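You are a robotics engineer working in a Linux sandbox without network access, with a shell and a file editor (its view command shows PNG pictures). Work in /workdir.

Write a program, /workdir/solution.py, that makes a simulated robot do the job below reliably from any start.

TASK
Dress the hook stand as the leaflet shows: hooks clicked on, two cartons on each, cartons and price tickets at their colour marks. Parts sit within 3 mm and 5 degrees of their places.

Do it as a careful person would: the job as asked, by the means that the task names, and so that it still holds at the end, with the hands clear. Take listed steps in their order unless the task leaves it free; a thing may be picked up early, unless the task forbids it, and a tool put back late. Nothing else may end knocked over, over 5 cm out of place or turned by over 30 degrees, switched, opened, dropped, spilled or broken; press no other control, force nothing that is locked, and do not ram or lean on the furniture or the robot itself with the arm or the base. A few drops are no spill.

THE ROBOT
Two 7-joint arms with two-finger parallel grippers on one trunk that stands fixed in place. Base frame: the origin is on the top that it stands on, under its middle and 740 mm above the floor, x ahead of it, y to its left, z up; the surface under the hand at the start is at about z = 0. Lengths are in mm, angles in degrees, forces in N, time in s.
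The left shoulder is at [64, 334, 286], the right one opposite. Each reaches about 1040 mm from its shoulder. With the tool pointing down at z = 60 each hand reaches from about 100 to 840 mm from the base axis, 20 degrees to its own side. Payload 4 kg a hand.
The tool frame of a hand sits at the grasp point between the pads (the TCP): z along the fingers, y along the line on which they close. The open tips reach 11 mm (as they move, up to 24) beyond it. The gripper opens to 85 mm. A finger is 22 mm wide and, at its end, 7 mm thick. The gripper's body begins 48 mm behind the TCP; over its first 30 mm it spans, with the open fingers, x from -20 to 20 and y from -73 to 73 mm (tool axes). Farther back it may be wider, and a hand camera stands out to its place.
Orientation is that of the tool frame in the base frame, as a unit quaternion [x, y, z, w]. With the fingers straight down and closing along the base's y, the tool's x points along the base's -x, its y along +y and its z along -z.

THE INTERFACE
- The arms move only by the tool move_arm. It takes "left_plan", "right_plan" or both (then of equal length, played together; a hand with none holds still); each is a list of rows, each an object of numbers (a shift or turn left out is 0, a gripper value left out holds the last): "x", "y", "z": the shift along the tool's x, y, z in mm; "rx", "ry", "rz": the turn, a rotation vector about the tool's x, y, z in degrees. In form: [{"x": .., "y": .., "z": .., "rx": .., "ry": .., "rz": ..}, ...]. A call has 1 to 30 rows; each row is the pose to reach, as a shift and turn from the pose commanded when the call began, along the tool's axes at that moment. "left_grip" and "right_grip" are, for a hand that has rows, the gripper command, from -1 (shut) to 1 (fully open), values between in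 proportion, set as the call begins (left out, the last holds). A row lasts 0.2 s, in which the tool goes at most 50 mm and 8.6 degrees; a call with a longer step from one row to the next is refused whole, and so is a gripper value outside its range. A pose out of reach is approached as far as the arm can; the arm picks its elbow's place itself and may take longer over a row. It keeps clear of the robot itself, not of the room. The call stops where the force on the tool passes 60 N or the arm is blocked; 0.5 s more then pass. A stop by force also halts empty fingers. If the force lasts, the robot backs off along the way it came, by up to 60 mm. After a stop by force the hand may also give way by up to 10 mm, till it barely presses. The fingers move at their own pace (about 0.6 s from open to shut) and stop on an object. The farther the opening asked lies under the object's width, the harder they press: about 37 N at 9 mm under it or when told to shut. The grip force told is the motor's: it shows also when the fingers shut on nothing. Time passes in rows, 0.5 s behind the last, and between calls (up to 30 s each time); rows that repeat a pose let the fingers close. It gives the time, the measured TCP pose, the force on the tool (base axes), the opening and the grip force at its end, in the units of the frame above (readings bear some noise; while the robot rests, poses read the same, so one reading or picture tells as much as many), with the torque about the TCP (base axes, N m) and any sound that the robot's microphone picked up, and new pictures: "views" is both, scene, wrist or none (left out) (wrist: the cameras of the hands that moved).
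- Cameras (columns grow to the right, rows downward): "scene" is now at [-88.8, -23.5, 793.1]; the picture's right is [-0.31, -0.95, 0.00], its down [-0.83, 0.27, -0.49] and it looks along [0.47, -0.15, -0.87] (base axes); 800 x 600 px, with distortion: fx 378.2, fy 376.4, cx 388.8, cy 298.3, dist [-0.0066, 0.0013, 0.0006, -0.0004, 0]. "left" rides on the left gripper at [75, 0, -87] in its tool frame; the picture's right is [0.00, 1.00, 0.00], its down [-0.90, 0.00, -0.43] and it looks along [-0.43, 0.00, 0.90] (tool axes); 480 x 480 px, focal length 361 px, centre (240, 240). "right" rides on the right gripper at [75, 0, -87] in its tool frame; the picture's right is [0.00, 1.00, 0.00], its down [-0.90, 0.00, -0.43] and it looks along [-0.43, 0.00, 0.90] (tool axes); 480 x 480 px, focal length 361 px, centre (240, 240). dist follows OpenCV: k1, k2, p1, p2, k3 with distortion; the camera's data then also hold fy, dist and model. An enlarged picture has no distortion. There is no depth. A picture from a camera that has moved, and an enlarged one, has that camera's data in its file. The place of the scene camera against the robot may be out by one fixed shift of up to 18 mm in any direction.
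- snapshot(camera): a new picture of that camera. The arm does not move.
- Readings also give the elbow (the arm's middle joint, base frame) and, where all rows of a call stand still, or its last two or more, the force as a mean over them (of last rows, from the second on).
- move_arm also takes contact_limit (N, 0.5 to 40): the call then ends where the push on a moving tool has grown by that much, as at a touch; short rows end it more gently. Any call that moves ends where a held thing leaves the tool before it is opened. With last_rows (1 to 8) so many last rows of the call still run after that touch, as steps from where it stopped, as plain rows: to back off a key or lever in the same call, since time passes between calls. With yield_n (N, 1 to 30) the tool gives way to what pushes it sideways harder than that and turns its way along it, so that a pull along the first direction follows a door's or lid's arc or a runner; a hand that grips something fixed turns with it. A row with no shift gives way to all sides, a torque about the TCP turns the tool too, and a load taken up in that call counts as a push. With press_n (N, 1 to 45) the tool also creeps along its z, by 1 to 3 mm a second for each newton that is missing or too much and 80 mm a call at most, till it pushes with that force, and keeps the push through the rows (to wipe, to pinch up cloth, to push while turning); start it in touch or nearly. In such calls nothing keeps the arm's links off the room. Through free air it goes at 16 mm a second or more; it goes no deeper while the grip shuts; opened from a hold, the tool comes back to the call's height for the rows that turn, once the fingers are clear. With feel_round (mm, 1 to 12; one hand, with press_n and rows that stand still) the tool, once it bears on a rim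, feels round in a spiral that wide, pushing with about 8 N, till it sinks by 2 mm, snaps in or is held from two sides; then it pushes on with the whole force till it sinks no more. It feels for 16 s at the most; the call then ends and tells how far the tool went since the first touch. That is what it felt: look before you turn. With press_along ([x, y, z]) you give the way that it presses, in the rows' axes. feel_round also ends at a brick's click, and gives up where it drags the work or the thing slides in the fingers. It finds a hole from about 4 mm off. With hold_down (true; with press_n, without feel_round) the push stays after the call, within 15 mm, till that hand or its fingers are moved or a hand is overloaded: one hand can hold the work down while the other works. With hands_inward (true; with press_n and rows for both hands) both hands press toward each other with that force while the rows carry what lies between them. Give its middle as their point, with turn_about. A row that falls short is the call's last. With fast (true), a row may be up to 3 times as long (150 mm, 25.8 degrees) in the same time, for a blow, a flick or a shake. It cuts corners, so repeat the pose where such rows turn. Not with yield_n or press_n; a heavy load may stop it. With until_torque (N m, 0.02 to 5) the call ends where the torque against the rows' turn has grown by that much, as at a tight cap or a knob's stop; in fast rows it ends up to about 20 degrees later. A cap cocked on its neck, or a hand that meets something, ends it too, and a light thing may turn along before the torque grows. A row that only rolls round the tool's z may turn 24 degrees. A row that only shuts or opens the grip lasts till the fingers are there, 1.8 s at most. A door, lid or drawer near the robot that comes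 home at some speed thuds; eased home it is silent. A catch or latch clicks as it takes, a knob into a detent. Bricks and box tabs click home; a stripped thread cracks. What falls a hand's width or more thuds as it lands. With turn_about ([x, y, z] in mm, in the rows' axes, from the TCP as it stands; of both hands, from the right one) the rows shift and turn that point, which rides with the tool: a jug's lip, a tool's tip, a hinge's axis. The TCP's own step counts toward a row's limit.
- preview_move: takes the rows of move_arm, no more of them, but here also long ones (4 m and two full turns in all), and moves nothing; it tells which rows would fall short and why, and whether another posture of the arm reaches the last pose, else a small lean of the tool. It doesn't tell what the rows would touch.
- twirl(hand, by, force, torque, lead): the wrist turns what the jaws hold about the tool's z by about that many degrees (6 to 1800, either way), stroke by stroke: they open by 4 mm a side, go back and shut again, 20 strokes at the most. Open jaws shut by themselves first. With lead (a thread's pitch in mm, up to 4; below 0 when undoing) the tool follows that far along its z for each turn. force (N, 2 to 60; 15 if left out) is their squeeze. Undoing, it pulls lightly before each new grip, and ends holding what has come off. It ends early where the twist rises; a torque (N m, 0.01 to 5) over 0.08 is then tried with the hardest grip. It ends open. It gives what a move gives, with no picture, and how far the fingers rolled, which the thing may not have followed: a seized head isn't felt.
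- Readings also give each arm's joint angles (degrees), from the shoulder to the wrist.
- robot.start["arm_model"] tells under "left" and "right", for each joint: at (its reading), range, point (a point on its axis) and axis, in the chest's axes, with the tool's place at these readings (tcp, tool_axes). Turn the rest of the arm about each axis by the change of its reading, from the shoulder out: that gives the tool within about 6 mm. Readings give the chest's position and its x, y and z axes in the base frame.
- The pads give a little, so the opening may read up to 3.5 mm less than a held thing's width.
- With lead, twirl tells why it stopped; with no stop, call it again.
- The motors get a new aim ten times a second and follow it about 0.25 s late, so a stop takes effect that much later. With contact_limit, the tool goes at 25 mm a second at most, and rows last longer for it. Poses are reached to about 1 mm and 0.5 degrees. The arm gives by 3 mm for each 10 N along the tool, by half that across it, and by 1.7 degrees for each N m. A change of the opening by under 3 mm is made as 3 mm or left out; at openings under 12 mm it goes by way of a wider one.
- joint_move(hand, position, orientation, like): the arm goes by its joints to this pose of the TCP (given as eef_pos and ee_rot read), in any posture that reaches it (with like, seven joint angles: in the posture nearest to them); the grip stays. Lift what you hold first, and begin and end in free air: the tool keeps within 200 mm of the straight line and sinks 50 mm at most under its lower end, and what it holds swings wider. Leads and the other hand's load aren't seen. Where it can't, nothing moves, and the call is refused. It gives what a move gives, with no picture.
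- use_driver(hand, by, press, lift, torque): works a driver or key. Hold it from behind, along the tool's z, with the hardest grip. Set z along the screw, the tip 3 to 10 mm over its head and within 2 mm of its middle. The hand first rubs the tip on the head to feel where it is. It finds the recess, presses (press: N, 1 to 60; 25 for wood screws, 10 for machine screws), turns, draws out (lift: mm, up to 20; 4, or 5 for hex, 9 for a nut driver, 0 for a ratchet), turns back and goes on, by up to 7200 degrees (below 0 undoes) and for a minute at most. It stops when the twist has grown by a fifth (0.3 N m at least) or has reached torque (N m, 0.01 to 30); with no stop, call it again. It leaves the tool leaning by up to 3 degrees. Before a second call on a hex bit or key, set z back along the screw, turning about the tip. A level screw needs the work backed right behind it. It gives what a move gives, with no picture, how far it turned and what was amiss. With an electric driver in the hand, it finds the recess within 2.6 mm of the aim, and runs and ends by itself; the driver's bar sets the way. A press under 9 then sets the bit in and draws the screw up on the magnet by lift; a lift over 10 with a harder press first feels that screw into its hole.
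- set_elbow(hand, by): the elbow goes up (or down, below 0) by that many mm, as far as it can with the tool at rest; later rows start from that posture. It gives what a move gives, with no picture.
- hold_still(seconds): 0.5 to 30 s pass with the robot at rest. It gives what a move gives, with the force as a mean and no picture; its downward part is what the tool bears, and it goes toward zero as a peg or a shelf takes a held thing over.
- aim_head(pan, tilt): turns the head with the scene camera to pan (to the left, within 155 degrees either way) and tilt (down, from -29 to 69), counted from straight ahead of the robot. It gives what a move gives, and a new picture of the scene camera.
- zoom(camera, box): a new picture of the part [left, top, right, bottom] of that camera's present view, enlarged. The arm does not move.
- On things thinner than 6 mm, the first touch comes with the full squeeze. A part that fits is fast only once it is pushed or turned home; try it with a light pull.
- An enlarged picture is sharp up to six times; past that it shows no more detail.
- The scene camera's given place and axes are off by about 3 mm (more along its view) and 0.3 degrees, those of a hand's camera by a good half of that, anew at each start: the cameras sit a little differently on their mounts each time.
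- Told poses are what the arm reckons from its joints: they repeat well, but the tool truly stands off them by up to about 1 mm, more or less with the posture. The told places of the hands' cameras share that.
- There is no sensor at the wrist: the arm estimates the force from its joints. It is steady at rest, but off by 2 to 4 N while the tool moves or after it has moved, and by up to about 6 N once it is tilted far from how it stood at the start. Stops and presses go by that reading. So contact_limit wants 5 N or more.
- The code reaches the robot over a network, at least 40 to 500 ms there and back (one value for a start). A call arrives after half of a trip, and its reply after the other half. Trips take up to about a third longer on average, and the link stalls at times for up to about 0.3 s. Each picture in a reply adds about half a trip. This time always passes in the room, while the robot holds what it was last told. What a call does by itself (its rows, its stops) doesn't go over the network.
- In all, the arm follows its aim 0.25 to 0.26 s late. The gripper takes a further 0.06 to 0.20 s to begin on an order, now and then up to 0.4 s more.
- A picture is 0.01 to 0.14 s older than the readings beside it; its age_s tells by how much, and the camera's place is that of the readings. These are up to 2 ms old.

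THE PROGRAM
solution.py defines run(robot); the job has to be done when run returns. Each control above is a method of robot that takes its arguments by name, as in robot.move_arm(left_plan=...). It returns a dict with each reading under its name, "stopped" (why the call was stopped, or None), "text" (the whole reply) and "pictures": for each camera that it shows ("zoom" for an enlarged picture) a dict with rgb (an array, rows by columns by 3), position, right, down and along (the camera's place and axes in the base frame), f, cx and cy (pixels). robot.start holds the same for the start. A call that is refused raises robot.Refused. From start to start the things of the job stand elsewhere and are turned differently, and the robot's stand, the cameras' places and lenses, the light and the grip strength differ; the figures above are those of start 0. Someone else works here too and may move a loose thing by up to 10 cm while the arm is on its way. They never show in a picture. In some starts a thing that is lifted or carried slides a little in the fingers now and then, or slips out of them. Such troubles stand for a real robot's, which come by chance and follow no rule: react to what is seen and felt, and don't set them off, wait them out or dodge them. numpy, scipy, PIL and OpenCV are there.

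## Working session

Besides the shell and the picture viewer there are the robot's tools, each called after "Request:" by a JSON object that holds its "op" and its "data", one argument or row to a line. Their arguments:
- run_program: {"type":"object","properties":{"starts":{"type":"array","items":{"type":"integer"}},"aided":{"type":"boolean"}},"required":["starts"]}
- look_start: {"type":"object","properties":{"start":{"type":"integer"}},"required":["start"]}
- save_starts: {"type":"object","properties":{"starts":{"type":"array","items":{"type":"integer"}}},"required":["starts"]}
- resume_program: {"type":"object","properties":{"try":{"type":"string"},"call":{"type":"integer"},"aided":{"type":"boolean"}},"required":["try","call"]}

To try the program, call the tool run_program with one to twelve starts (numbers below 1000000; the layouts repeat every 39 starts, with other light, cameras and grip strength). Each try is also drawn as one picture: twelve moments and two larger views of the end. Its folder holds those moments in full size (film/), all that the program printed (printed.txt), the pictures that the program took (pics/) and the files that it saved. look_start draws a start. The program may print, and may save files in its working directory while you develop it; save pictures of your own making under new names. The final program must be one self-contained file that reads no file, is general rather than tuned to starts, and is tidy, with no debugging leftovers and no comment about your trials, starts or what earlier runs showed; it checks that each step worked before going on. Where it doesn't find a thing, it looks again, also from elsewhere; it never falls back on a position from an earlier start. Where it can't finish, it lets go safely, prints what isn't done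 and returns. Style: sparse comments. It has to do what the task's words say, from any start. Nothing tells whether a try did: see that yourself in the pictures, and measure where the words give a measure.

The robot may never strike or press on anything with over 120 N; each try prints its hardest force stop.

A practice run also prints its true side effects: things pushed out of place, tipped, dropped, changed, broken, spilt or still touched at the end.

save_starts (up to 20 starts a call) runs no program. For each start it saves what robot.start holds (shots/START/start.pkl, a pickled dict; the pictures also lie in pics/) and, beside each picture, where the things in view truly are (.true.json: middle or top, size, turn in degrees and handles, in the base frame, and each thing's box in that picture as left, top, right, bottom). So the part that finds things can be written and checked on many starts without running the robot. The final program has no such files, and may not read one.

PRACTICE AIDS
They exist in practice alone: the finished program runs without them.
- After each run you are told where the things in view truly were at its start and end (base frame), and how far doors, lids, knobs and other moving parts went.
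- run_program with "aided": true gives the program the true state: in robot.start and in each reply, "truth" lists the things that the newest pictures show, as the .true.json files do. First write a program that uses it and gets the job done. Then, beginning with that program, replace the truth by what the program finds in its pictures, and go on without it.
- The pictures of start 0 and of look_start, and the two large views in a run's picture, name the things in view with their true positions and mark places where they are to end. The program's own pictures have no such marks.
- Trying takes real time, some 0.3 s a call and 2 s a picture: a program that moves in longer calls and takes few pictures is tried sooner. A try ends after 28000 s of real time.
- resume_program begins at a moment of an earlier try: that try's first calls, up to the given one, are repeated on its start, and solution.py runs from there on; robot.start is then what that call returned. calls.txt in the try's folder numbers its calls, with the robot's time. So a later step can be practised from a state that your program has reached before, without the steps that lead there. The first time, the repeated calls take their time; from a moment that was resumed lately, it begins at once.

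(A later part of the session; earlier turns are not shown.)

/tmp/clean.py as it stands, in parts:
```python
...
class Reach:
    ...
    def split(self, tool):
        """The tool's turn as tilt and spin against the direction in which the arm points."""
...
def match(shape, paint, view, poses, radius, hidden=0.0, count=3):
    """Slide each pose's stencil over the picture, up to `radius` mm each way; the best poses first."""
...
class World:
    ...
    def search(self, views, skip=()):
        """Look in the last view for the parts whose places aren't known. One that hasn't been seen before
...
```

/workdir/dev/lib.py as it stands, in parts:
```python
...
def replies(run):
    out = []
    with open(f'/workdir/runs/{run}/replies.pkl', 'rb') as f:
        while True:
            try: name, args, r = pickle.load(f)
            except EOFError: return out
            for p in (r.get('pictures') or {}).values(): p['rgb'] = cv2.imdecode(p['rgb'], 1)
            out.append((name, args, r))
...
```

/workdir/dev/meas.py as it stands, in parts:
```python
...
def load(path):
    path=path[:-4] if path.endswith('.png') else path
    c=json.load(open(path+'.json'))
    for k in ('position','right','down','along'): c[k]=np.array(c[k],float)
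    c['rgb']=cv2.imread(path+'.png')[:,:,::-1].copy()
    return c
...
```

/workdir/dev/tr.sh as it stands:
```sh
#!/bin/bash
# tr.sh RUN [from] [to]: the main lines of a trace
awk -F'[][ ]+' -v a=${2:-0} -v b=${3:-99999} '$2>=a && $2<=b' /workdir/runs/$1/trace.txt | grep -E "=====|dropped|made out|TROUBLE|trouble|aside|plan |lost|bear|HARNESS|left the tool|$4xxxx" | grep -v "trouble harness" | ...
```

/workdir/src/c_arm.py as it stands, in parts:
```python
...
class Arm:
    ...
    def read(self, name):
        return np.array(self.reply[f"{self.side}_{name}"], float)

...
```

Request:
{"op": "run_program", "data": {
  "starts": [49,50,51,52,53,54,55,56,57,59,60,61]
}}

```text
start 49: the program ran to its end; ended at 765 s after 453 calls; force stops 0; side effects: none; picture: runs/038_start49/film.png
truly, at the start (base frame, mm): plaster carton middle [312.0, -734.0, 49.0], turned -3.0 degrees; plaster carton middle [78.0, 104.0, 49.0], turned 3.0 degrees; plaster ticket middle [-10.0, -140.0, 27.0], turned 110.0 degrees; floss carton middle [201.0, 31.0, 49.0], turned 138.0 degrees; floss carton middle [115.0, -735.0, 49.0], turned -57.0 degrees; floss ticket middle [57.0, -115.0, 27.0], turned 110.0 degrees; bud carton middle [270.0, -667.0, 49.0], turned 80.0 degrees; bud carton middle [302.0, 52.0, 49.0], turned -91.0 degrees; bud ticket middle [-44.0, -152.0, 27.0], turned 110.0 degrees; hair tie carton middle [326.0, 129.0, 49.0], turned 99.0 degrees; hair tie carton middle [220.0, -747.0, 49.0], turned -32.0 degrees; hair tie ticket middle [23.0, -127.0, 27.0], turned 110.0 degrees; loop hook middle [306.0, -570.0, 11.0], turned 76.0 degrees; loop hook middle [63.0, -567.0, 11.0], turned 85.0 degrees; loop hook middle [312.0, -46.0, 11.0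], turned 88.0 degrees; hook stand middle [205.0, -300.0, 90.0], turned 90.0 degrees
truly, at the end (base frame, mm): plaster carton middle [182.0, -429.0, 116.0], turned -90.0 degrees; plaster carton middle [210.0, -429.0, 119.0], turned -89.0 degrees; plaster ticket middle [273.0, -429.0, 31.0], turned -90.0 degrees; floss carton middle [181.0, -343.0, 116.0], turned 90.0 degrees; floss carton middle [209.0, -343.0, 119.0], turned -90.0 degrees; floss ticket middle [273.0, -343.0, 31.0], turned -90.0 degrees; bud carton middle [210.0, -257.0, 119.0], turned -90.0 degrees; bud carton middle [182.0, -257.0, 116.0], turned 90.0 degrees; bud ticket middle [273.0, -258.0, 31.0], turned 90.0 degrees; hair tie carton middle [182.0, -170.0, 116.0], turned 91.0 degrees; hair tie carton middle [210.0, -171.0, 119.0], turned -90.0 degrees; hair tie ticket middle [273.0, -170.0, 31.0], turned -89.0 degrees; loop hook middle [194.0, -429.0, 165.0], turned 90.0 degrees; loop hook middle [194.0, -257.0, 165.0], turned 89.0 degrees; loop hook middle [194.0, -343.0, 165.0], turned 90.0 degrees; loop hook middle [194.0, -171.0, 165.0], turned 91.0 degrees
The stand is dressed.
calls 453 clock 764.5 cpu 53

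start 50: the program ran to its end; ended at 723 s after 377 calls; force stops 0; side effects: none; picture: runs/038_start50/film.png
truly, at the start (base frame, mm): plaster carton middle [346.0, -531.0, 49.0], turned 48.0 degrees; plaster carton middle [149.0, 215.0, 49.0], turned 77.0 degrees; plaster ticket middle [112.0, 112.0, 27.0], turned 79.0 degrees; floss carton middle [384.0, 90.0, 49.0], turned 8.0 degrees; floss carton middle [360.0, -643.0, 49.0], turned -155.0 degrees; floss ticket middle [183.0, 98.0, 27.0], turned 79.0 degrees; bud carton middle [272.0, -591.0, 49.0], turned -112.0 degrees; bud carton middle [298.0, 182.0, 49.0], turned 127.0 degrees; bud ticket middle [77.0, 119.0, 27.0], turned 79.0 degrees; hair tie carton middle [223.0, 320.0, 49.0], turned 25.0 degrees; hair tie carton middle [175.0, -586.0, 49.0], turned 112.0 degrees; hair tie ticket middle [148.0, 105.0, 27.0], turned 79.0 degrees; loop hook middle [381.0, -458.0, 11.0], turned 91.0 degrees; loop hook middle [234.0, -469.0, 11.0], turned 78.0 degrees; loop hook middle [68.0, -447.0, 11.0], turned 122.0 degrees; loop hook middle [291.0, 53.0, 11.0], turned 79.0 degrees
truly, at the end (base frame, mm): plaster carton middle [232.0, -329.0, 116.0], turned 90.0 degrees; plaster carton middle [260.0, -329.0, 119.0], turned 90.0 degrees; plaster ticket middle [323.0, -329.0, 31.0], turned 91.0 degrees; floss carton middle [232.0, -243.0, 116.0], turned -90.0 degrees; floss carton middle [260.0, -243.0, 119.0], turned 90.0 degrees; floss ticket middle [323.0, -243.0, 31.0], turned 91.0 degrees; bud carton middle [233.0, -157.0, 117.0], turned -90.0 degrees; bud carton middle [261.0, -157.0, 119.0], turned 90.0 degrees; bud ticket middle [323.0, -157.0, 31.0], turned 91.0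 degrees; hair tie carton middle [232.0, -71.0, 116.0], turned 90.0 degrees; hair tie carton middle [261.0, -71.0, 119.0], turned 90.0 degrees; hair tie ticket middle [323.0, -72.0, 31.0], turned 89.0 degrees; loop hook middle [244.0, -157.0, 165.0], turned 90.0 degrees; loop hook middle [244.0, -243.0, 165.0], turned 90.0 degrees; loop hook middle [244.0, -71.0, 165.0], turned 91.0 degrees; loop hook middle [244.0, -329.0, 165.0], turned 90.0 degrees
The stand is dressed.
calls 377 clock 723.0 cpu 46

start 51: the program ran to its end; ended at 674 s after 363 calls; force stops 0; side effects: none; picture: runs/038_start51/film.png
truly, at the start (base frame, mm): plaster carton middle [339.0, -496.0, 49.0], turned 33.0 degrees; plaster carton middle [237.0, 156.0, 49.0], turned -25.0 degrees; plaster ticket middle [124.0, -42.0, 27.0], turned 96.0 degrees; floss carton middle [314.0, 45.0, 49.0], turned -113.0 degrees; floss carton middle [110.0, -755.0, 49.0], turned 58.0 degrees; floss ticket middle [196.0, -34.0, 27.0], turned 96.0 degrees; bud carton middle [255.0, -677.0, 49.0], turned -70.0 degrees; bud carton middle [245.0, 23.0, 49.0], turned 93.0 degrees; bud ticket middle [89.0, -46.0, 27.0], turned 96.0 degrees; hair tie carton middle [376.0, 111.0, 49.0], turned 121.0 degrees; hair tie carton middle [69.0, -557.0, 49.0], turned -113.0 degrees; hair tie ticket middle [160.0, -38.0, 27.0], turned 96.0 degrees; loop hook middle [308.0, -567.0, 11.0], turned 86.0 degrees; loop hook middle [81.0, -626.0, 11.0], turned 94.0 degrees; loop hook middle [286.0, -48.0, 11.0], turned 81.0 degrees; hook stand middle [205.0, -300.0, 90.0], turned 90.0 degrees
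truly, at the end (base frame, mm): plaster carton middle [209.0, -429.0, 119.0], turned 90.0 degrees; plaster carton middle [183.0, -429.0, 116.0], turned -90.0 degrees; plaster ticket middle [273.0, -429.0, 31.0], turned 90.0 degrees; floss carton middle [182.0, -343.0, 116.0], turned 90.0 degrees; floss carton middle [209.0, -343.0, 119.0], turned -90.0 degrees; floss ticket middle [273.0, -343.0, 31.0], turned 90.0 degrees; bud carton middle [211.0, -257.0, 119.0], turned -90.0 degrees; bud carton middle [181.0, -257.0, 116.0], turned -90.0 degrees; bud ticket middle [273.0, -256.0, 31.0], turned 91.0 degrees; hair tie carton middle [181.0, -170.0, 116.0], turned 90.0 degrees; hair tie carton middle [209.0, -170.0, 119.0], turned -90.0 degrees; hair tie ticket middle [273.0, -171.0, 31.0], turned 90.0 degrees; loop hook middle [194.0, -428.0, 165.0], turned 91.0 degrees; loop hook middle [194.0, -256.0, 165.0], turned 91.0 degrees; loop hook middle [194.0, -170.0, 165.0], turned 91.0 degrees; loop hook middle [194.0, -343.0, 165.0], turned 90.0 degrees
The stand is dressed.
calls 362 clock 673.4 cpu 62

start 52: the program ran to its end; ended at 1194 s after 648 calls; force stops 0; side effects: loop hook on the floor; picture: runs/038_start52/film.png
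truly, at the start (base frame, mm): plaster carton middle [487.0, -595.0, 49.0], turned -26.0 degrees; plaster carton middle [446.0, 281.0, 49.0], turned -161.0 degrees; plaster ticket middle [240.0, 35.0, 27.0], turned 101.0 degrees; floss carton middle [460.0, 72.0, 49.0], turned 55.0 degrees; floss carton middle [420.0, -697.0, 49.0], turned 86.0 degrees; floss ticket middle [311.0, 50.0, 27.0], turned 101.0 degrees; bud carton middle [480.0, -688.0, 49.0], turned 16.0 degrees; bud carton middle [241.0, 160.0, 49.0], turned 58.0 degrees; bud ticket middle [205.0, 28.0, 27.0], turned 101.0 degrees; hair tie carton middle [461.0, 189.0, 49.0], turned 113.0 degrees; hair tie carton middle [375.0, -626.0, 49.0], turned 103.0 degrees; hair tie ticket middle [275.0, 42.0, 27.0], turned 101.0 degrees; loop hook middle [463.0, -529.0, 11.0], turned 95.0 degrees; loop hook middle [246.0, -480.0, 11.0], turned 82.0 degrees; loop hook middle [254.0, -577.0, 11.0], turned 123.0 degrees; loop hook middle [480.0, -20.0, 11.0], turned 90.0 degrees
truly, at the end (base frame, mm): plaster carton middle [487.0, -595.0, 49.0], turned -26.0 degrees; plaster carton middle [446.0, 281.0, 49.0], turned -161.0 degrees; plaster ticket middle [240.0, 35.0, 27.0], turned 101.0 degrees; floss carton middle [460.0, 72.0, 49.0], turned 55.0 degrees; floss carton middle [420.0, -697.0, 49.0], turned 86.0 degrees; floss ticket middle [311.0, 50.0, 27.0], turned 101.0 degrees; bud carton middle [480.0, -688.0, 49.0], turned 16.0 degrees; bud carton middle [241.0, 160.0, 49.0], turned 58.0 degrees; bud ticket middle [205.0, 28.0, 27.0], turned 101.0 degrees; hair tie carton middle [461.0, 189.0, 49.0], turned 113.0 degrees; hair tie carton middle [375.0, -626.0, 49.0], turned 103.0 degrees; hair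 tie ticket middle [275.0, 42.0, 27.0], turned 101.0 degrees; loop hook middle [1155.0, -1112.0, -727.0], turned 154.0 degrees; loop hook middle [344.0, -293.0, 165.0], turned 90.0 degrees; loop hook middle [344.0, -379.0, 165.0], turned 89.0 degrees; loop hook middle [344.0, -207.0, 165.0], turned 90.0 degrees
Stopped: the hook at the yellow mark can't be fitted.
Not done: hook at the yellow mark, back red carton, back green carton, back blue carton, back yellow carton, front red carton, front green carton, front blue carton, front yellow carton, red ticket, green ticket, blue ticket, yellow ticket.
calls 648 clock 1194.4 cpu 156

start 53: the program ran to its end; ended at 552 s after 285 calls; force stops 0; side effects: none; picture: runs/038_start53/film.png
truly, at the start (base frame, mm): plaster carton middle [378.0, -560.0, 49.0], turned 166.0 degrees; plaster carton middle [259.0, 142.0, 49.0], turned 17.0 degrees; plaster ticket middle [164.0, 13.0, 27.0], turned 90.0 degrees; floss carton middle [425.0, 110.0, 49.0], turned 30.0 degrees; floss carton middle [202.0, -675.0, 49.0], turned -133.0 degrees; floss ticket middle [236.0, 14.0, 27.0], turned 90.0 degrees; bud carton middle [292.0, -735.0, 49.0], turned -33.0 degrees; bud carton middle [314.0, 21.0, 49.0], turned 86.0 degrees; bud ticket middle [128.0, 13.0, 27.0], turned 90.0 degrees; hair tie carton middle [457.0, 272.0, 49.0], turned -122.0 degrees; hair tie carton middle [401.0, -638.0, 49.0], turned -130.0 degrees; hair tie ticket middle [200.0, 14.0, 27.0], turned 90.0 degrees; loop hook middle [487.0, -542.0, 11.0], turned 106.0 degrees; loop hook middle [369.0, -505.0, 11.0], turned 79.0 degrees; loop hook middle [239.0, -529.0, 11.0], turned 108.0 degrees; loop hook middle [432.0, 9.0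, 11.0], turned 64.0 degrees
truly, at the end (base frame, mm): plaster carton middle [333.0, -379.0, 117.0], turned 90.0 degrees; plaster carton middle [361.0, -380.0, 119.0], turned -90.0 degrees; plaster ticket middle [423.0, -379.0, 31.0], turned 91.0 degrees; floss carton middle [360.0, -292.0, 119.0], turned -90.0 degrees; floss carton middle [332.0, -293.0, 116.0], turned -90.0 degrees; floss ticket middle [423.0, -292.0, 31.0], turned 91.0 degrees; bud carton middle [332.0, -207.0, 116.0], turned -90.0 degrees; bud carton middle [361.0, -207.0, 119.0], turned -90.0 degrees; bud ticket middle [423.0, -207.0, 31.0], turned 91.0 degrees; hair tie carton middle [361.0, -121.0, 119.0], turned 90.0 degrees; hair tie carton middle [333.0, -120.0, 117.0], turned -90.0 degrees; hair tie ticket middle [423.0, -121.0, 31.0], turned 91.0 degrees; loop hook middle [344.0, -379.0, 165.0], turned 90.0 degrees; loop hook middle [344.0, -121.0, 165.0], turned 90.0 degrees; loop hook middle [344.0, -292.0, 165.0], turned 91.0 degrees; loop hook middle [344.0, -207.0, 165.0], turned 90.0 degrees
The stand is dressed.
calls 285 clock 552.2 cpu 33

start 54: the program ran to its end; ended at 604 s after 340 calls; force stops 0; side effects: none; picture: runs/038_start54/film.png
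truly, at the start (base frame, mm): plaster carton middle [348.0, -651.0, 49.0], turned -69.0 degrees; plaster carton middle [120.0, 139.0, 49.0], turned 94.0 degrees; plaster ticket middle [154.0, 48.0, 27.0], turned 98.0 degrees; floss carton middle [425.0, 52.0, 49.0], turned -96.0 degrees; floss carton middle [271.0, -802.0, 49.0], turned 106.0 degrees; floss ticket middle [226.0, 58.0, 27.0], turned 98.0 degrees; bud carton middle [375.0, -788.0, 49.0], turned -168.0 degrees; bud carton middle [293.0, 151.0, 49.0], turned -75.0 degrees; bud ticket middle [119.0, 43.0, 27.0], turned 98.0 degrees; hair tie carton middle [321.0, 316.0, 49.0], turned -47.0 degrees; hair tie carton middle [269.0, -621.0, 49.0], turned -94.0 degrees; hair tie ticket middle [190.0, 53.0, 27.0], turned 98.0 degrees; loop hook middle [381.0, -551.0, 11.0], turned 95.0 degrees; loop hook middle [157.0, -524.0, 11.0], turned 89.0 degrees; loop hook middle [103.0, -612.0, 11.0], turned 104.0 degrees; loop hook middle [344.0, 44.0, 11.0], turned 92.0 degrees
truly, at the end (base frame, mm): plaster carton middle [233.0, -379.0, 117.0], turned -90.0 degrees; plaster carton middle [260.0, -378.0, 119.0], turned 90.0 degrees; plaster ticket middle [324.0, -379.0, 31.0], turned 90.0 degrees; floss carton middle [231.0, -293.0, 116.0], turned 90.0 degrees; floss carton middle [260.0, -294.0, 119.0], turned 90.0 degrees; floss ticket middle [323.0, -292.0, 31.0], turned 91.0 degrees; bud carton middle [231.0, -206.0, 116.0], turned -90.0 degrees; bud carton middle [261.0, -206.0, 119.0], turned -90.0 degrees; bud ticket middle [323.0, -207.0, 31.0], turned 90.0 degrees; hair tie carton middle [233.0, -121.0, 117.0], turned 90.0 degrees; hair tie carton middle [259.0, -121.0, 119.0], turned -90.0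 degrees; hair tie ticket middle [323.0, -120.0, 31.0], turned 91.0 degrees; loop hook middle [244.0, -378.0, 165.0], turned 91.0 degrees; loop hook middle [244.0, -207.0, 165.0], turned 90.0 degrees; loop hook middle [244.0, -292.0, 165.0], turned 91.0 degrees; loop hook middle [244.0, -121.0, 165.0], turned 90.0 degrees
The stand is dressed.
calls 339 clock 603.5 cpu 38

start 55: the program ran to its end; ended at 1131 s after 561 calls; force stops 0; side effects: none; picture: runs/038_start55/film.png
truly, at the start (base frame, mm): plaster carton middle [384.0, -493.0, 49.0], turned -166.0 degrees; plaster carton middle [116.0, 232.0, 49.0], turned -80.0 degrees; plaster ticket middle [118.0, 83.0, 27.0], turned 110.0 degrees; floss carton middle [294.0, 225.0, 49.0], turned 55.0 degrees; floss carton middle [342.0, -629.0, 49.0], turned 31.0 degrees; floss ticket middle [186.0, 108.0, 27.0], turned 110.0 degrees; bud carton middle [410.0, -558.0, 49.0], turned -91.0 degrees; bud carton middle [255.0, 120.0, 49.0], turned 87.0 degrees; bud ticket middle [85.0, 71.0, 27.0], turned 110.0 degrees; hair tie carton middle [386.0, 264.0, 49.0], turned -41.0 degrees; hair tie carton middle [245.0, -532.0, 49.0], turned -19.0 degrees; hair tie ticket middle [152.0, 96.0, 27.0], turned 110.0 degrees; loop hook middle [369.0, -435.0, 11.0], turned 90.0 degrees; loop hook middle [258.0, -461.0, 11.0], turned 91.0 degrees; loop hook middle [86.0, -482.0, 11.0], turned 126.0 degrees; loop hook middle [347.0, 99.0, 11.0], turned 125.0 degrees
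truly, at the end (base frame, mm): plaster carton middle [232.0, -327.0, 116.0], turned -89.0 degrees; plaster carton middle [259.0, -326.0, 119.0], turned -89.0 degrees; plaster ticket middle [323.0, -326.0, 31.0], turned 92.0 degrees; floss carton middle [258.0, -241.0, 119.0], turned -89.0 degrees; floss carton middle [229.0, -241.0, 116.0], turned 92.0 degrees; floss ticket middle [321.0, -239.0, 31.0], turned 92.0 degrees; bud carton middle [229.0, -156.0, 117.0], turned -89.0 degrees; bud carton middle [255.0, -156.0, 119.0], turned 91.0 degrees; bud ticket middle [319.0, -154.0, 31.0], turned 91.0 degrees; hair tie carton middle [254.0, -70.0, 119.0], turned -89.0 degrees; hair tie carton middle [227.0, -70.0, 116.0], turned 92.0 degrees; hair tie ticket middle [317.0, -68.0, 31.0], turned 91.0 degrees; loop hook middle [242.0, -242.0, 165.0], turned 91.0 degrees; loop hook middle [240.0, -155.0, 165.0], turned 92.0 degrees; loop hook middle [238.0, -70.0, 165.0], turned 91.0 degrees; loop hook middle [243.0, -328.0, 165.0], turned 91.0 degrees
The stand is dressed.
calls 561 clock 1131.0 cpu 107

start 56: the program ran to its end; ended at 588 s after 322 calls; force stops 0; side effects: none; picture: runs/038_start56/film.png
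truly, at the start (base frame, mm): plaster carton middle [429.0, -623.0, 49.0], turned -24.0 degrees; plaster carton middle [198.0, 162.0, 49.0], turned -100.0 degrees; plaster ticket middle [106.0, -111.0, 27.0], turned 97.0 degrees; floss carton middle [446.0, 43.0, 49.0], turned 139.0 degrees; floss carton middle [210.0, -754.0, 49.0], turned -74.0 degrees; floss ticket middle [178.0, -102.0, 27.0], turned 97.0 degrees; bud carton middle [319.0, -763.0, 49.0], turned 129.0 degrees; bud carton middle [270.0, 217.0, 49.0], turned 152.0 degrees; bud ticket middle [70.0, -115.0, 27.0], turned 97.0 degrees; hair tie carton middle [343.0, 313.0, 49.0], turned -139.0 degrees; hair tie carton middle [431.0, -562.0, 49.0], turned 25.0 degrees; hair tie ticket middle [142.0, -106.0, 27.0], turned 97.0 degrees; loop hook middle [315.0, -570.0, 11.0], turned 82.0 degrees; loop hook middle [347.0, 40.0, 11.0], turned 61.0 degrees; hook stand middle [305.0, -250.0, 90.0], turned 90.0 degrees
truly, at the end (base frame, mm): plaster carton middle [282.0, -379.0, 116.0], turned 90.0 degrees; plaster carton middle [310.0, -379.0, 119.0], turned -90.0 degrees; plaster ticket middle [373.0, -379.0, 31.0], turned 91.0 degrees; floss carton middle [281.0, -293.0, 116.0], turned 90.0 degrees; floss carton middle [310.0, -293.0, 119.0], turned -90.0 degrees; floss ticket middle [373.0, -293.0, 31.0], turned 91.0 degrees; bud carton middle [282.0, -207.0, 116.0], turned 90.0 degrees; bud carton middle [310.0, -207.0, 119.0], turned 90.0 degrees; bud ticket middle [373.0, -207.0, 31.0], turned 90.0 degrees; hair tie carton middle [309.0, -121.0, 119.0], turned -90.0 degrees; hair tie carton middle [282.0, -121.0, 116.0], turned 90.0 degrees; hair tie ticket middle [373.0, -121.0, 31.0],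 turned -89.0 degrees; loop hook middle [294.0, -121.0, 165.0], turned 90.0 degrees; loop hook middle [294.0, -207.0, 165.0], turned 90.0 degrees; loop hook middle [294.0, -293.0, 165.0], turned 89.0 degrees; loop hook middle [294.0, -379.0, 165.0], turned 90.0 degrees
The stand is dressed.
calls 322 clock 588.2 cpu 36

start 57: the program ran to its end; ended at 540 s after 292 calls; force stops 0; side effects: none; picture: runs/038_start57/film.png
truly, at the start (base frame, mm): plaster carton middle [484.0, -582.0, 49.0], turned -112.0 degrees; plaster carton middle [254.0, 230.0, 49.0], turned -174.0 degrees; plaster ticket middle [170.0, 83.0, 27.0], turned 109.0 degrees; floss carton middle [474.0, 222.0, 49.0], turned -101.0 degrees; floss carton middle [239.0, -597.0, 49.0], turned 177.0 degrees; floss ticket middle [238.0, 107.0, 27.0], turned 109.0 degrees; bud carton middle [421.0, -698.0, 49.0], turned -109.0 degrees; bud carton middle [311.0, 52.0, 49.0], turned 30.0 degrees; bud ticket middle [136.0, 71.0, 27.0], turned 109.0 degrees; hair tie carton middle [318.0, 293.0, 49.0], turned -26.0 degrees; hair tie carton middle [310.0, -600.0, 49.0], turned 58.0 degrees; hair tie ticket middle [204.0, 95.0, 27.0], turned 109.0 degrees; loop hook middle [407.0, -503.0, 11.0], turned 86.0 degrees; loop hook middle [388.0, -433.0, 11.0], turned 98.0 degrees; loop hook middle [269.0, -485.0, 11.0], turned 97.0 degrees; loop hook middle [419.0, 49.0, 11.0], turned 88.0 degrees
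truly, at the end (base frame, mm): plaster carton middle [332.0, -329.0, 116.0], turned -90.0 degrees; plaster carton middle [360.0, -329.0, 119.0], turned 90.0 degrees; plaster ticket middle [423.0, -330.0, 31.0], turned 89.0 degrees; floss carton middle [332.0, -242.0, 116.0], turned 90.0 degrees; floss carton middle [361.0, -242.0, 119.0], turned -90.0 degrees; floss ticket middle [423.0, -244.0, 31.0], turned 90.0 degrees; bud carton middle [332.0, -157.0, 116.0], turned -90.0 degrees; bud carton middle [360.0, -157.0, 119.0], turned -90.0 degrees; bud ticket middle [423.0, -157.0, 31.0], turned 90.0 degrees; hair tie carton middle [360.0, -71.0, 119.0], turned 90.0 degrees; hair tie carton middle [333.0, -71.0, 117.0], turned 90.0 degrees; hair tie ticket middle [423.0, -71.0, 31.0], turned 90.0 degrees; loop hook middle [344.0, -329.0, 165.0], turned 90.0 degrees; loop hook middle [344.0, -71.0, 165.0], turned 90.0 degrees; loop hook middle [344.0, -243.0, 165.0], turned 89.0 degrees; loop hook middle [344.0, -157.0, 165.0], turned 90.0 degrees
The stand is dressed.
calls 292 clock 539.6 cpu 36

start 59: the program ran to its end; ended at 648 s after 379 calls; force stops 0; side effects: none; picture: runs/038_start59/film.png
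truly, at the start (base frame, mm): plaster carton middle [339.0, -657.0, 49.0], turned 28.0 degrees; plaster carton middle [294.0, 109.0, 49.0], turned -175.0 degrees; plaster ticket middle [16.0, -118.0, 27.0], turned 69.0 degrees; floss carton middle [350.0, 44.0, 49.0], turned 101.0 degrees; floss carton middle [163.0, -779.0, 49.0], turned 152.0 degrees; floss ticket middle [83.0, -145.0, 27.0], turned 69.0 degrees; bud carton middle [364.0, -783.0, 49.0], turned 55.0 degrees; bud carton middle [165.0, 43.0, 49.0], turned 112.0 degrees; bud ticket middle [-17.0, -105.0, 27.0], turned 69.0 degrees; hair tie carton middle [381.0, 165.0, 49.0], turned -86.0 degrees; hair tie carton middle [224.0, -659.0, 49.0], turned 67.0 degrees; hair tie ticket middle [50.0, -131.0, 27.0], turned 69.0 degrees; loop hook middle [359.0, -528.0, 11.0], turned 95.0 degrees; loop hook middle [76.0, -608.0, 11.0], turned 112.0 degrees; loop hook middle [252.0, -46.0, 11.0], turned 120.0 degrees; hook stand middle [255.0, -300.0, 90.0], turned 90.0 degrees
truly, at the end (base frame, mm): plaster carton middle [232.0, -428.0, 116.0], turned 90.0 degrees; plaster carton middle [261.0, -429.0, 119.0], turned 90.0 degrees; plaster ticket middle [323.0, -429.0, 31.0], turned -90.0 degrees; floss carton middle [261.0, -343.0, 119.0], turned -90.0 degrees; floss carton middle [233.0, -342.0, 117.0], turned 90.0 degrees; floss ticket middle [323.0, -343.0, 31.0], turned -89.0 degrees; bud carton middle [232.0, -257.0, 116.0], turned 90.0 degrees; bud carton middle [261.0, -256.0, 119.0], turned 90.0 degrees; bud ticket middle [323.0, -256.0, 31.0], turned -89.0 degrees; hair tie carton middle [232.0, -171.0, 116.0], turned 90.0 degrees; hair tie carton middle [261.0, -171.0, 119.0], turned 90.0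 degrees; hair tie ticket middle [323.0, -171.0, 31.0], turned -89.0 degrees; loop hook middle [244.0, -429.0, 165.0], turned 90.0 degrees; loop hook middle [244.0, -257.0, 165.0], turned 90.0 degrees; loop hook middle [244.0, -171.0, 165.0], turned 90.0 degrees; loop hook middle [244.0, -343.0, 165.0], turned 90.0 degrees
The stand is dressed.
calls 378 clock 647.8 cpu 50

start 60: the program ran to its end; ended at 593 s after 329 calls; force stops 0; side effects: none; picture: runs/038_start60/film.png
truly, at the start (base frame, mm): plaster carton middle [384.0, -610.0, 49.0], turned -68.0 degrees; plaster carton middle [214.0, 208.0, 49.0], turned 79.0 degrees; plaster ticket middle [133.0, 20.0, 27.0], turned 100.0 degrees; floss carton middle [349.0, 130.0, 49.0], turned -77.0 degrees; floss carton middle [188.0, -629.0, 49.0], turned 105.0 degrees; floss ticket middle [204.0, 33.0, 27.0], turned 100.0 degrees; bud carton middle [338.0, -737.0, 49.0], turned -70.0 degrees; bud carton middle [257.0, 134.0, 49.0], turned -110.0 degrees; bud ticket middle [98.0, 13.0, 27.0], turned 100.0 degrees; hair tie carton middle [385.0, 206.0, 49.0], turned 72.0 degrees; hair tie carton middle [285.0, -544.0, 49.0], turned -1.0 degrees; hair tie ticket middle [169.0, 26.0, 27.0], turned 100.0 degrees; loop hook middle [377.0, -495.0, 11.0], turned 106.0 degrees; loop hook middle [156.0, -502.0, 11.0], turned 87.0 degrees; loop hook middle [102.0, -612.0, 11.0], turned 98.0 degrees; loop hook middle [324.0, -6.0, 11.0], turned 88.0 degrees
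truly, at the end (base frame, mm): plaster carton middle [260.0, -380.0, 119.0], turned -90.0 degrees; plaster carton middle [232.0, -379.0, 116.0], turned 90.0 degrees; plaster ticket middle [323.0, -379.0, 31.0], turned 89.0 degrees; floss carton middle [231.0, -294.0, 116.0], turned 90.0 degrees; floss carton middle [261.0, -293.0, 119.0], turned 90.0 degrees; floss ticket middle [323.0, -293.0, 31.0], turned 90.0 degrees; bud carton middle [261.0, -207.0, 119.0], turned -90.0 degrees; bud carton middle [232.0, -207.0, 116.0], turned 90.0 degrees; bud ticket middle [323.0, -208.0, 31.0], turned 89.0 degrees; hair tie carton middle [233.0, -120.0, 117.0], turned -90.0 degrees; hair tie carton middle [260.0, -122.0, 119.0], turned 90.0 degrees; hair tie ticket middle [323.0, -122.0, 31.0], turned 89.0 degrees; loop hook middle [244.0, -293.0, 165.0], turned 90.0 degrees; loop hook middle [244.0, -207.0, 165.0], turned 90.0 degrees; loop hook middle [244.0, -121.0, 165.0], turned 90.0 degrees; loop hook middle [244.0, -379.0, 165.0], turned 90.0 degrees
The stand is dressed.
calls 329 clock 593.0 cpu 50

start 61: the program ran to its end; ended at 566 s after 299 calls; force stops 0; side effects: none; picture: runs/038_start61/film.png
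truly, at the start (base frame, mm): plaster carton middle [500.0, -626.0, 49.0], turned -40.0 degrees; plaster carton middle [290.0, 289.0, 49.0], turned 138.0 degrees; plaster ticket middle [127.0, 10.0, 27.0], turned 67.0 degrees; floss carton middle [470.0, 123.0, 49.0], turned 151.0 degrees; floss carton middle [353.0, -763.0, 49.0], turned 0.0 degrees; floss ticket middle [193.0, -18.0, 27.0], turned 67.0 degrees; bud carton middle [482.0, -750.0, 49.0], turned 10.0 degrees; bud carton middle [272.0, 72.0, 49.0], turned -16.0 degrees; bud ticket middle [94.0, 25.0, 27.0], turned 67.0 degrees; hair tie carton middle [366.0, 160.0, 49.0], turned 66.0 degrees; hair tie carton middle [383.0, -555.0, 49.0], turned 168.0 degrees; hair tie ticket middle [160.0, -4.0, 27.0], turned 67.0 degrees; loop hook middle [480.0, -506.0, 11.0], turned 91.0 degrees; loop hook middle [249.0, -523.0, 11.0], turned 77.0 degrees; loop hook middle [292.0, -638.0, 11.0], turned 87.0 degrees; loop hook middle [415.0, 53.0, 11.0], turned 78.0 degrees
truly, at the end (base frame, mm): plaster carton middle [361.0, -379.0, 119.0], turned -90.0 degrees; plaster carton middle [333.0, -379.0, 116.0], turned -90.0 degrees; plaster ticket middle [423.0, -379.0, 31.0], turned 91.0 degrees; floss carton middle [360.0, -293.0, 119.0], turned -90.0 degrees; floss carton middle [333.0, -294.0, 117.0], turned -90.0 degrees; floss ticket middle [423.0, -292.0, 31.0], turned -89.0 degrees; bud carton middle [333.0, -207.0, 117.0], turned -90.0 degrees; bud carton middle [361.0, -208.0, 119.0], turned -89.0 degrees; bud ticket middle [423.0, -207.0, 31.0], turned 90.0 degrees; hair tie carton middle [361.0, -121.0, 119.0], turned -90.0 degrees; hair tie carton middle [333.0, -121.0, 117.0], turned 89.0 degrees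; hair tie ticket middle [423.0, -120.0, 31.0], turned 91.0 degrees; loop hook middle [344.0, -293.0, 165.0], turned 89.0 degrees; loop hook middle [344.0, -121.0, 165.0], turned 90.0 degrees; loop hook middle [344.0, -379.0, 165.0], turned 90.0 degrees; loop hook middle [344.0, -207.0, 165.0], turned 90.0 degrees
The stand is dressed.
calls 299 clock 565.8 cpu 37
```

```bash
cd /workdir && for s in 52 55; do echo "#### $s"; dev/tr.sh 038_start$s 0 330 | grep -vE "=====" | cut -c1-160 | head -48; done
```

```text
#### 52
[ 18   46.5] plan fit metal [218.8, -599.7, 0.0, 33.4, 4.9, 0.2] 24.0 [0.0, 20.0, 180.0] (52, 2) None
[ 36   76.9] plan fit metal [204.7, -474.7, 1.0, -7.7, 5.1, -0.2] 24.0 [0.0, 20.0, 180.0] (52, 2) None
[ 52  102.6] plan fit metal [437.7, -19.9, 0.1, -0.5, 5.0, -0.1] 22.0 [0.0, 30.0, 180.0] (52, 2) None
[ 68  130.0] plan fit metal [421.8, -533.0, 1.5, 5.0, 5.6, 0.4] 20.5 [0.0, 2.5, 180.0] (52, 2) None
[ 76  144.3]   ! the held thing left the tool ['heard: thud, thud']
[ 76  144.3] trouble the held thing left the tool
[ 77  146.0] dropped [ 369. -333.    0.]
[125  242.3] TROUBLE the part can't be found
[179  334.6] TROUBLE the part can't be found
[232  430.3] TROUBLE the part can't be found
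[262  492.8] TROUBLE the part can't be found
[296  554.4] TROUBLE the part can't be found
#### 55
[ 47  110.0] plan fit metal [315.8, 74.7, 1.1, 35.2, 4.8, -0.1] 24.0 [0.0, 20.0, 180.0] (52, 2) None
[ 66  148.4] plan fit metal [330.7, -438.2, 0.8, -0.2, 5.2, 0.4] 16.6 [0.0, -2.5, 180.0] (52, 2) None
[ 84  180.6] plan fit metal [219.9, -463.5, 0.9, 0.9, 5.2, 0.3] 13.4 [0.0, 32.5, 180.0] (40, 2) None
[100  211.6] plan shift metal [53.7, -507.5, 0.3, 35.4, 4.6, -0.5] 2.0 [-90.0, 24.0, 180.0] (36.3, 2) [109.2, -739.8, 0.6, -0.3, 5.0, 0.0]
[118  244.8] plan fit metal [109.8, -739.1, 0.5, -0.9, 5.0, 0.1] 24.0 [0.0, 20.0, 180.0] (52, 2) None
[124  258.1]   ! the held thing left the tool []
[124  258.1] TROUBLE the held thing left the tool
[126  261.2] dropped [ 110. -741.    0.]
[138  283.7]   made out 284 metal [120.9, -745.2, 0.0, 6.4, 3.9, -0.1]
[138  283.7] plan fit metal [120.9, -745.2, 0.0, 6.4, 3.9, -0.1] 24.0 [0.0, 20.0, 180.0] (52, 2) None
[159  327.6] plan fit red [384.3, -495.9, -0.3, 103.9, 0.3, -0.0] 24.0 [0.0, 20.0, 180.0] (76, 2) None
[174  359.1] plan fit green [342.0, -631.2, 0.0, 119.3, 0.4, -0.0] 24.0 [0.0, 20.0, 180.0] (76, 2) None
[189  389.0] plan fit blue [409.5, -559.8, -1.0, -1.1, -0.4, -0.2] 24.0 [0.0, 20.0, 180.0] (76, 2) None
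[202  417.2] plan fit yellow [244.8, -535.2, -1.1, 70.0, -0.0, -0.4] 24.0 [0.0, 20.0, 180.0] (76, 2) None
[217  445.4] trouble the part has slid
[234  477.2] plan fit red [116.8, 231.2, -0.7, 9.9, -0.0, -0.0] 14.7 [0.0, 35.0, 180.0] (64, 4) None
[251  513.2] plan fit green [295.3, 222.8, -0.3, 145.2, -0.1, 0.0] 24.0 [0.0, 20.0, 180.0] (76, 2) None
[269  547.7] plan fit blue [256.2, 119.4, -0.9, -3.1, -0.0, -0.1] 24.0 [0.0, 20.0, 180.0] (76, 2) None
[282  576.1] plan fit yellow [388.9, 263.5, -1.0, 49.4, 0.0, -0.1] 19.3 [-180.0, -20.0, -180.0] (76, 2) None
[295  606.4] trouble the stand is not where it was
[303  621.1] trouble the stand is not where it was
[311  635.8] trouble the stand is not where it was
[321  653.1] plan fit yellow [340.0, 140.0, 0.0, -0.2, 0.0, 0.0] 24.0 [0.0, 20.0, 180.0] (76, 2) None
```

```bash
cd /workdir && awk -F'[][ ]+' '$2>=68 && $2<=79' runs/038_start52/trace.txt | cut -c1-190; sed -n 70,80p runs/038_start52/calls.txt | cut -c1-200; echo; dev/tr.sh 038_start55 330 | grep -vE "=====|plan fit" | cut -c1-160 | head -30;  awk -F'[][ ]+' '$2>=282 && $2<=335' runs/038_start55/trace.txt | grep -E "stand|line up|load" | cut -c1-150 | head -40
```

```text
[ 68  130.0] ===== hook at the yellow mark
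[ 68  130.0] plan fit metal [421.8, -533.0, 1.5, 5.0, 5.6, 0.4] 20.5 [0.0, 2.5, 180.0] (52, 2) None
[ 70  133.1] travel 1 [427.0, -533.6, 136.9, 4.8, 8.5, -179.5] [1.5 0.4] [-16.  32.  15.  99.  -4.  58.  37.]
[ 70  133.1]   part [422.2, -533.2, 1.7, 4.7, 5.5, 0.2] [  0.89 134.     0.68] 0.7
[ 72  139.0]   gap 30.0 23.0 [0.3 0.3]
[ 74  141.8]   load False [0.2, -0.3, -1.5, 0.2, -0.1, -0.0] [  0.98 140.     0.89] 1
[ 76  144.3]   ! stopped in row 7 (right hand): the held thing left the tool; the commanded pose is now the measured one ['heard: thud, thud']
[ 76  144.3] trouble stopped in row 7 (right hand): the held thing left the tool; the commanded pose is now the measured one
[ 77  146.0] dropped [ 369. -333.    0.]
[ 77  146.0] ===== hook at the yellow mark
70 133.1 s move_arm
71 137.8 s move_arm
72 139.0 s move_arm
73 140.2 s move_arm
74 141.8 s move_arm
75 142.1 s preview_move
76 144.3 s move_arm
77 146.0 s hold_still
78 146.4 s preview_move
79 148.5 s move_arm
80 148.7 s preview_move

[335  679.2]   ! the held thing left the tool []
[335  679.2] trouble the held thing left the tool
[338  685.0] dropped [276. -72.   0.]
[354  713.2]   made out 372 yellow [283.6, -73.3, 11.7, -0.1, -0.0, -0.2]
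[360  728.7]   ! the held thing left the tool ['heard: thud']
[360  728.7] TROUBLE the held thing left the tool
[362  731.7] dropped [283. -73.   0.]
[382  766.2] plan unhang blue [254.8, -160.0, 70.0, -0.1, -0.8, 0.1] 17.5 [0.0, 37.5, 180.0] (64, 2) None
[405  809.5]   made out 372 yellow [354.4, -112.2, 10.2, 130.6, -89.0, 40.9]
[426  847.6] plan unhang green [259.8, -243.1, 70.4, 0.9, -0.8, -0.1] 18.9 [0.0, 25.0, 180.0] (76, 2) None
[282  576.1] stand [205.3, -201.8, 0.1, -0.3, 0.0, -0.0] [  0.92 329.     0.99] 0 44.0
[288  588.8]   load False [-0.0, 1.9, 1.0, -0.2, -0.3, 0.2] [ 0.8  55.    0.99] 78
[291  598.4]   load True [-0.2, 0.0, 0.0, -0.0, 0.1, -0.0] [ 0.8  55.    0.97] 1
[291  598.4] stand [205.8, -200.3, 0.4, -0.3, -0.0, -0.0] [  0.87 446.     0.9 ] 0 34.0
[292  600.6] stand [206.1, -200.0, 0.3, -0.2, -0.0, -0.0] [  0.84 227.     0.92] 0 28.0
[292  600.6]   line up [1.7, -2.6, -0.3, 0.1, -0.0, -0.2] 3.1
[293  601.9] stand [205.8, -199.8, 0.3, -0.2, -0.0, -0.0] [  0.83 227.     0.92] 0 26.0
[293  601.9]   line up [0.2, 0.2, -0.2, 0.2, -0.0, -0.2] 0.6
[294  605.1]   load False [-1.4, 0.1, 0.5, 0.0, 0.8, 0.0] [ 0.85 40.    0.67] 1
[294  605.1] stand [207.0, -200.5, 2.1, -0.3, -0.4, 0.2] [  0.65 134.     0.74] 0 1.0
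[294  605.1]   line up [-3.2, 1.4, -0.8, -0.1, 0.7, 0.4] 3.6
[295  606.4]   load False [0.0, 0.0, 0.1, 0.0, -0.0, 0.0] [ 0.85 40.    0.74] 1
[295  606.4] stand [205.3, -200.2, 2.0, -0.3, 0.1, -0.0] [  0.57 115.     0.66] 0 0.0
[295  606.4] trouble the stand is not where it was
[300  614.2]   load False [1.5, 0.1, -0.1, -0.1, -1.0, 0.0] [ 0.93 55.    0.98] 1
[300  614.2] stand [206.0, -200.2, 1.5, -0.2, 0.0, -0.0] [  0.89 462.     0.9 ] 0 36.0
[301  616.5] stand [205.9, -199.8, 0.6, -0.2, 0.0, -0.1] [  0.82 227.     0.92] 0 28.0
[301  616.5]   line up [0.7, -0.3, 1.1, 0.1, -0.2, -0.0] 1.5
[302  619.8]   load False [-1.4, -0.0, 0.1, 0.1, 0.9, 0.0] [ 0.88 40.    0.7 ] 1
[302  619.8] stand [206.7, -200.6, 2.0, -0.1, -0.2, 0.1] [  0.66 135.     0.69] 0 1.0
[302  619.8]   line up [-2.8, 0.8, -0.2, 0.2, 1.1, 0.2] 3.0
[303  621.1]   load False [-0.1, 0.1, -0.1, 0.0, 0.1, 0.1] [ 0.9  40.    0.73] 1
[303  621.1] stand [205.5, -200.2, 1.9, -0.3, 0.0, -0.0] [  0.61 114.     0.7 ] 0 1.0
[303  621.1] trouble the stand is not where it was
[308  628.9]   load False [1.6, 0.1, 0.2, -0.1, -1.1, 0.0] [ 0.93 54.    0.98] 1
[308  628.9] stand [205.6, -200.5, 1.5, -0.2, 0.0, -0.1] [  0.87 467.     0.91] 0 36.0
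[309  631.2] stand [205.9, -199.8, 0.7, -0.2, -0.0, -0.1] [  0.85 217.     0.92] 0 27.0
[309  631.2]   line up [-1.0, 0.1, 0.8, 0.0, 0.2, 0.1] 1.3
[310  634.5]   load False [-1.4, 0.0, -0.0, 0.1, 1.0, 0.0] [ 0.9  40.    0.67] 1
[310  634.5] stand [206.3, -200.6, 1.8, -0.2, -0.1, 0.1] [  0.64 139.     0.64] 0 1.0
[310  634.5]   line up [-2.0, 1.2, -1.8, 0.1, 1.2, 0.1] 3.2
[311  635.8]   load False [0.2, 0.1, -0.1, 0.2, -0.1, 0.1] [ 0.85 41.    0.79] 1
[311  635.8] stand [205.5, -200.0, 1.7, -0.3, 0.0, -0.0] [  0.6  114.     0.76] 0 0.0
[311  635.8] trouble the stand is not where it was
[316  644.6]   load False [1.3, -0.0, -0.0, -0.0, -0.9, 0.0] [ 0.89 53.    0.91] 1
[331  671.5]   load False [-0.9, -1.5, 0.2, -0.2, 0.4, 0.0] [  0.86 118.     0.98] 1
[333  674.4]   load False [-0.1, 0.0, -3.8, -0.1, 0.4, 0.0] [  0.87 110.     1.  ] 1
[333  674.4] stand [205.1, -201.7, 0.8, -0.3, 0.0, -0.0] [  0.94 450.     0.99] 0 40.0
[334  676.8] stand [204.9, -201.9, 0.4, -0.2, 0.0, -0.0] [  0.93 278.     0.98] 0 28.0
[334  676.8]   line up [0.3, -0.4, 0.4, -0.1, 0.1, -0.2] 0.6
```

```bash
cd /workdir && cat > /tmp/drops.py <<'E'
import glob,re,pickle,os,numpy as np
rows=[]
for d in sorted(glob.glob('runs/0*')):
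    t=d+'/trace.txt'
    if not os.path.exists(t) or not os.path.exists(d+'/replies.pkl'): continue
    L=open(t).read().split('\n')
    idx=[i for i,l in enumerate(L) if '! ' in l and 'left the tool' in l]
    if not idx: continue
    R=[]
    with open(d+'/replies.pkl','rb') as f:
        while True:
            try: n,a,r=pickle.load(f)
            except Exception: break
            if 'refused' in r: continue
            r.pop('pictures',None); R.append((n,a,r))
    for i in idx:
        n=int(re.match(r'\[\s*(\d+)',L[i]).group(1))
        if n>=len(R): continue
        name,a,r=R[n]
        side='left' if 'left_plan' in a else 'right'
        if f'{side}_plan' not in a: continue
        prev=[x for x in R[:n] if f'{side}_finger_gap' in x[2]][-1][2]
        gap=prev[f'{side}_finger_gap']; F=prev[f'{side}_finger_force']
        kind='hook' if gap<32 and gap>10 and not 18<gap<23 else 'carton' if gap>50.5 or 18<gap<23 else 'ticket'
        made=None
        for l in L[i+1:]:
            if 'left the tool' in l and '! ' in l: break
            m=re.search(r'made out (\d+) (\w+) \[([-\d.]+), ([-\d.]+), ([-\d.]+)',l)
            if m: made=np.array([float(m.group(3)),float(m.group(4))]); kind={'284':'hook','372':'carton'}.get(m.group(1),'ticket'); break
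        p=np.array(r[f'{side}_eef_pos'])
        row=re.search(r'row (\d+)',L[i]).group(1)
        rows.append((kind,d[5:],n,row,len(a[f'{side}_plan']),p.round().tolist(),round(gap),round(F),round(r[f'{side}_finger_gap']),None if made is None else round(np.linalg.norm(made-p[:2])),L[i].count('thud')))
for r in sorted(rows,key=lambda r:(r[0],r[5][2])): print(*r)
E
python3 /tmp/drops.py 2>&1 | grep -v "^carton" | head -70; python3 /tmp/drops.py | grep "^carton" | awk '{print $8, $(NF-1)}' | tr '\n' ';'
```

```text
hook 019_start11 116 1 1 [359.0, -459.0, 54.0] 30 34 0 21 0
hook 031_start32 105 1 1 [278.0, -492.0, 54.0] 30 26 0 18 0
hook 037_start58 87 1 5 [114.0, -41.0, 56.0] 20 2 0 16 0
hook 020_start4 149 1 5 [284.0, -558.0, 58.0] 20 2 0 14 0
hook 037_start46 59 1 5 [450.0, -533.0, 58.0] 21 1 0 17 0
hook 030_start24 95 7 10 [431.0, -309.0, 96.0] 30 28 0 28 0
hook 026_start11 204 4 8 [230.0, -739.0, 110.0] 20 34 0 80 0
hook 032_start13 46 4 5 [216.0, -475.0, 145.0] 30 39 0 34 0
hook 038_start55 124 4 5 [121.0, -740.0, 146.0] 30 35 0 5 0
hook 025_start11 63 4 5 [207.0, -462.0, 153.0] 30 34 0 60 0
hook 026_start11 63 4 5 [207.0, -462.0, 153.0] 30 34 0 60 0
hook 031_start34 98 4 5 [133.0, -419.0, 156.0] 15 39 0 5 0
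hook 037_start74 264 4 18 [239.0, -633.0, 167.0] 30 35 0 87 1
hook 031_start34 173 5 5 [282.0, -578.0, 174.0] 30 39 0 66 0
hook 015_start2 42 5 5 [180.0, -780.0, 175.0] 30 43 0 None 1
hook 030_start3 721 5 5 [77.0, 138.0, 175.0] 30 42 17 None 1
hook 033_start26 53 5 5 [199.0, -334.0, 175.0] 30 25 0 49 0
hook 033_start13 86 5 5 [452.0, -20.0, 176.0] 30 40 0 40 0
hook 037_start74 37 5 5 [208.0, -564.0, 176.0] 30 36 0 113 0
hook 037_start74 58 5 5 [412.0, 104.0, 176.0] 30 36 0 9 1
hook 027_start4 268 4 13 [235.0, -84.0, 179.0] 15 27 0 47 1
hook 037_start74 228 16 21 [248.0, -737.0, 180.0] 20 36 0 147 1
hook 019_start13 35 2 2 [312.0, -379.0, 206.0] 37 0 0 66 0
hook 023_start17 88 3 3 [264.0, -292.0, 208.0] 30 34 0 None 0
hook 033_start28 112 11 11 [386.0, -389.0, 217.0] 14 34 0 42 1
hook 017_start13 75 3 3 [306.0, -122.0, 218.0] 30 40 0 None 0
hook 031_start32 72 2 2 [309.0, -205.0, 232.0] 30 26 0 68 1
hook 017_start13 97 6 15 [250.0, -4.0, 237.0] 30 40 0 None 1
hook 031_start26 62 10 10 [154.0, -143.0, 243.0] 30 25 0 36 0
hook 027_start4 124 6 6 [154.0, -120.0, 244.0] 30 27 0 37 1
hook 028_start4 124 6 6 [154.0, -120.0, 244.0] 30 27 0 37 1
hook 029_start4 124 6 6 [154.0, -120.0, 244.0] 30 27 0 37 1
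hook 030_start3 109 7 7 [143.0, -68.0, 244.0] 30 42 0 75 1
hook 038_start60 66 3 9 [351.0, -445.0, 244.0] 30 44 0 43 1
hook 031_start34 56 4 9 [218.0, -426.0, 273.0] 30 38 0 96 1
hook 038_start52 76 7 7 [373.0, -332.0, 275.0] 30 23 0 None 2
hook 029_start4 194 5 19 [372.0, -430.0, 419.0] 30 27 0 212 1
ticket 020_start4 753 1 1 [336.0, -395.0, 36.0] 50 27 12 9 0
ticket 031_start31 284 8 8 [301.0, 8.0, 63.0] 3 20 0 11 0
ticket 025_start3 382 6 8 [180.0, 41.0, 108.0] 3 36 0 65 1
ticket 017_start13 111 5 8 [104.0, 139.0, 117.0] 50 40 0 None 1
ticket 033_start28 660 7 12 [380.0, -343.0, 158.0] 50 34 0 56 0
ticket 033_start26 706 4 8 [278.0, 30.0, 167.0] 50 25 0 90 1
ticket 033_start16 475 5 5 [82.0, 83.0, 181.0] 3 22 0 42 0
ticket 034_start16 475 5 5 [82.0, 83.0, 181.0] 3 22 0 42 0
ticket 016_start4 344 8 8 [222.0, 60.0, 198.0] 50 4 48 None 0
ticket 013_start1 147 4 8 [344.0, -257.0, 209.0] 45 24 0 None 1
ticket 033_start13 481 18 22 [441.0, -152.0, 419.0] 53 19 49 256 1
ticket 033_start26 741 15 24 [369.0, -200.0, 421.0] 50 24 29 None 1
88.0] 441;91.0] None;118.0] None;131.0] 9;140.0] 3;144.0] 10;145.0] None;147.0] 5;163.0] None;165.0] None;193.0] 16;193.0] 14;198.0] 18;198.0] 13;199.0] 76;200.0] 2;200.0] 2;200.0] 4;226.0] 158;266.0] 31;267.0] 60;267.0] 11;268.0] None;268.0] 68;268.0] 58;268.0] 52;268.0] 88;269.0] 29;269.0] 60;269.0] 40;269.0] 81;270.0] None;272.0] 23;
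```

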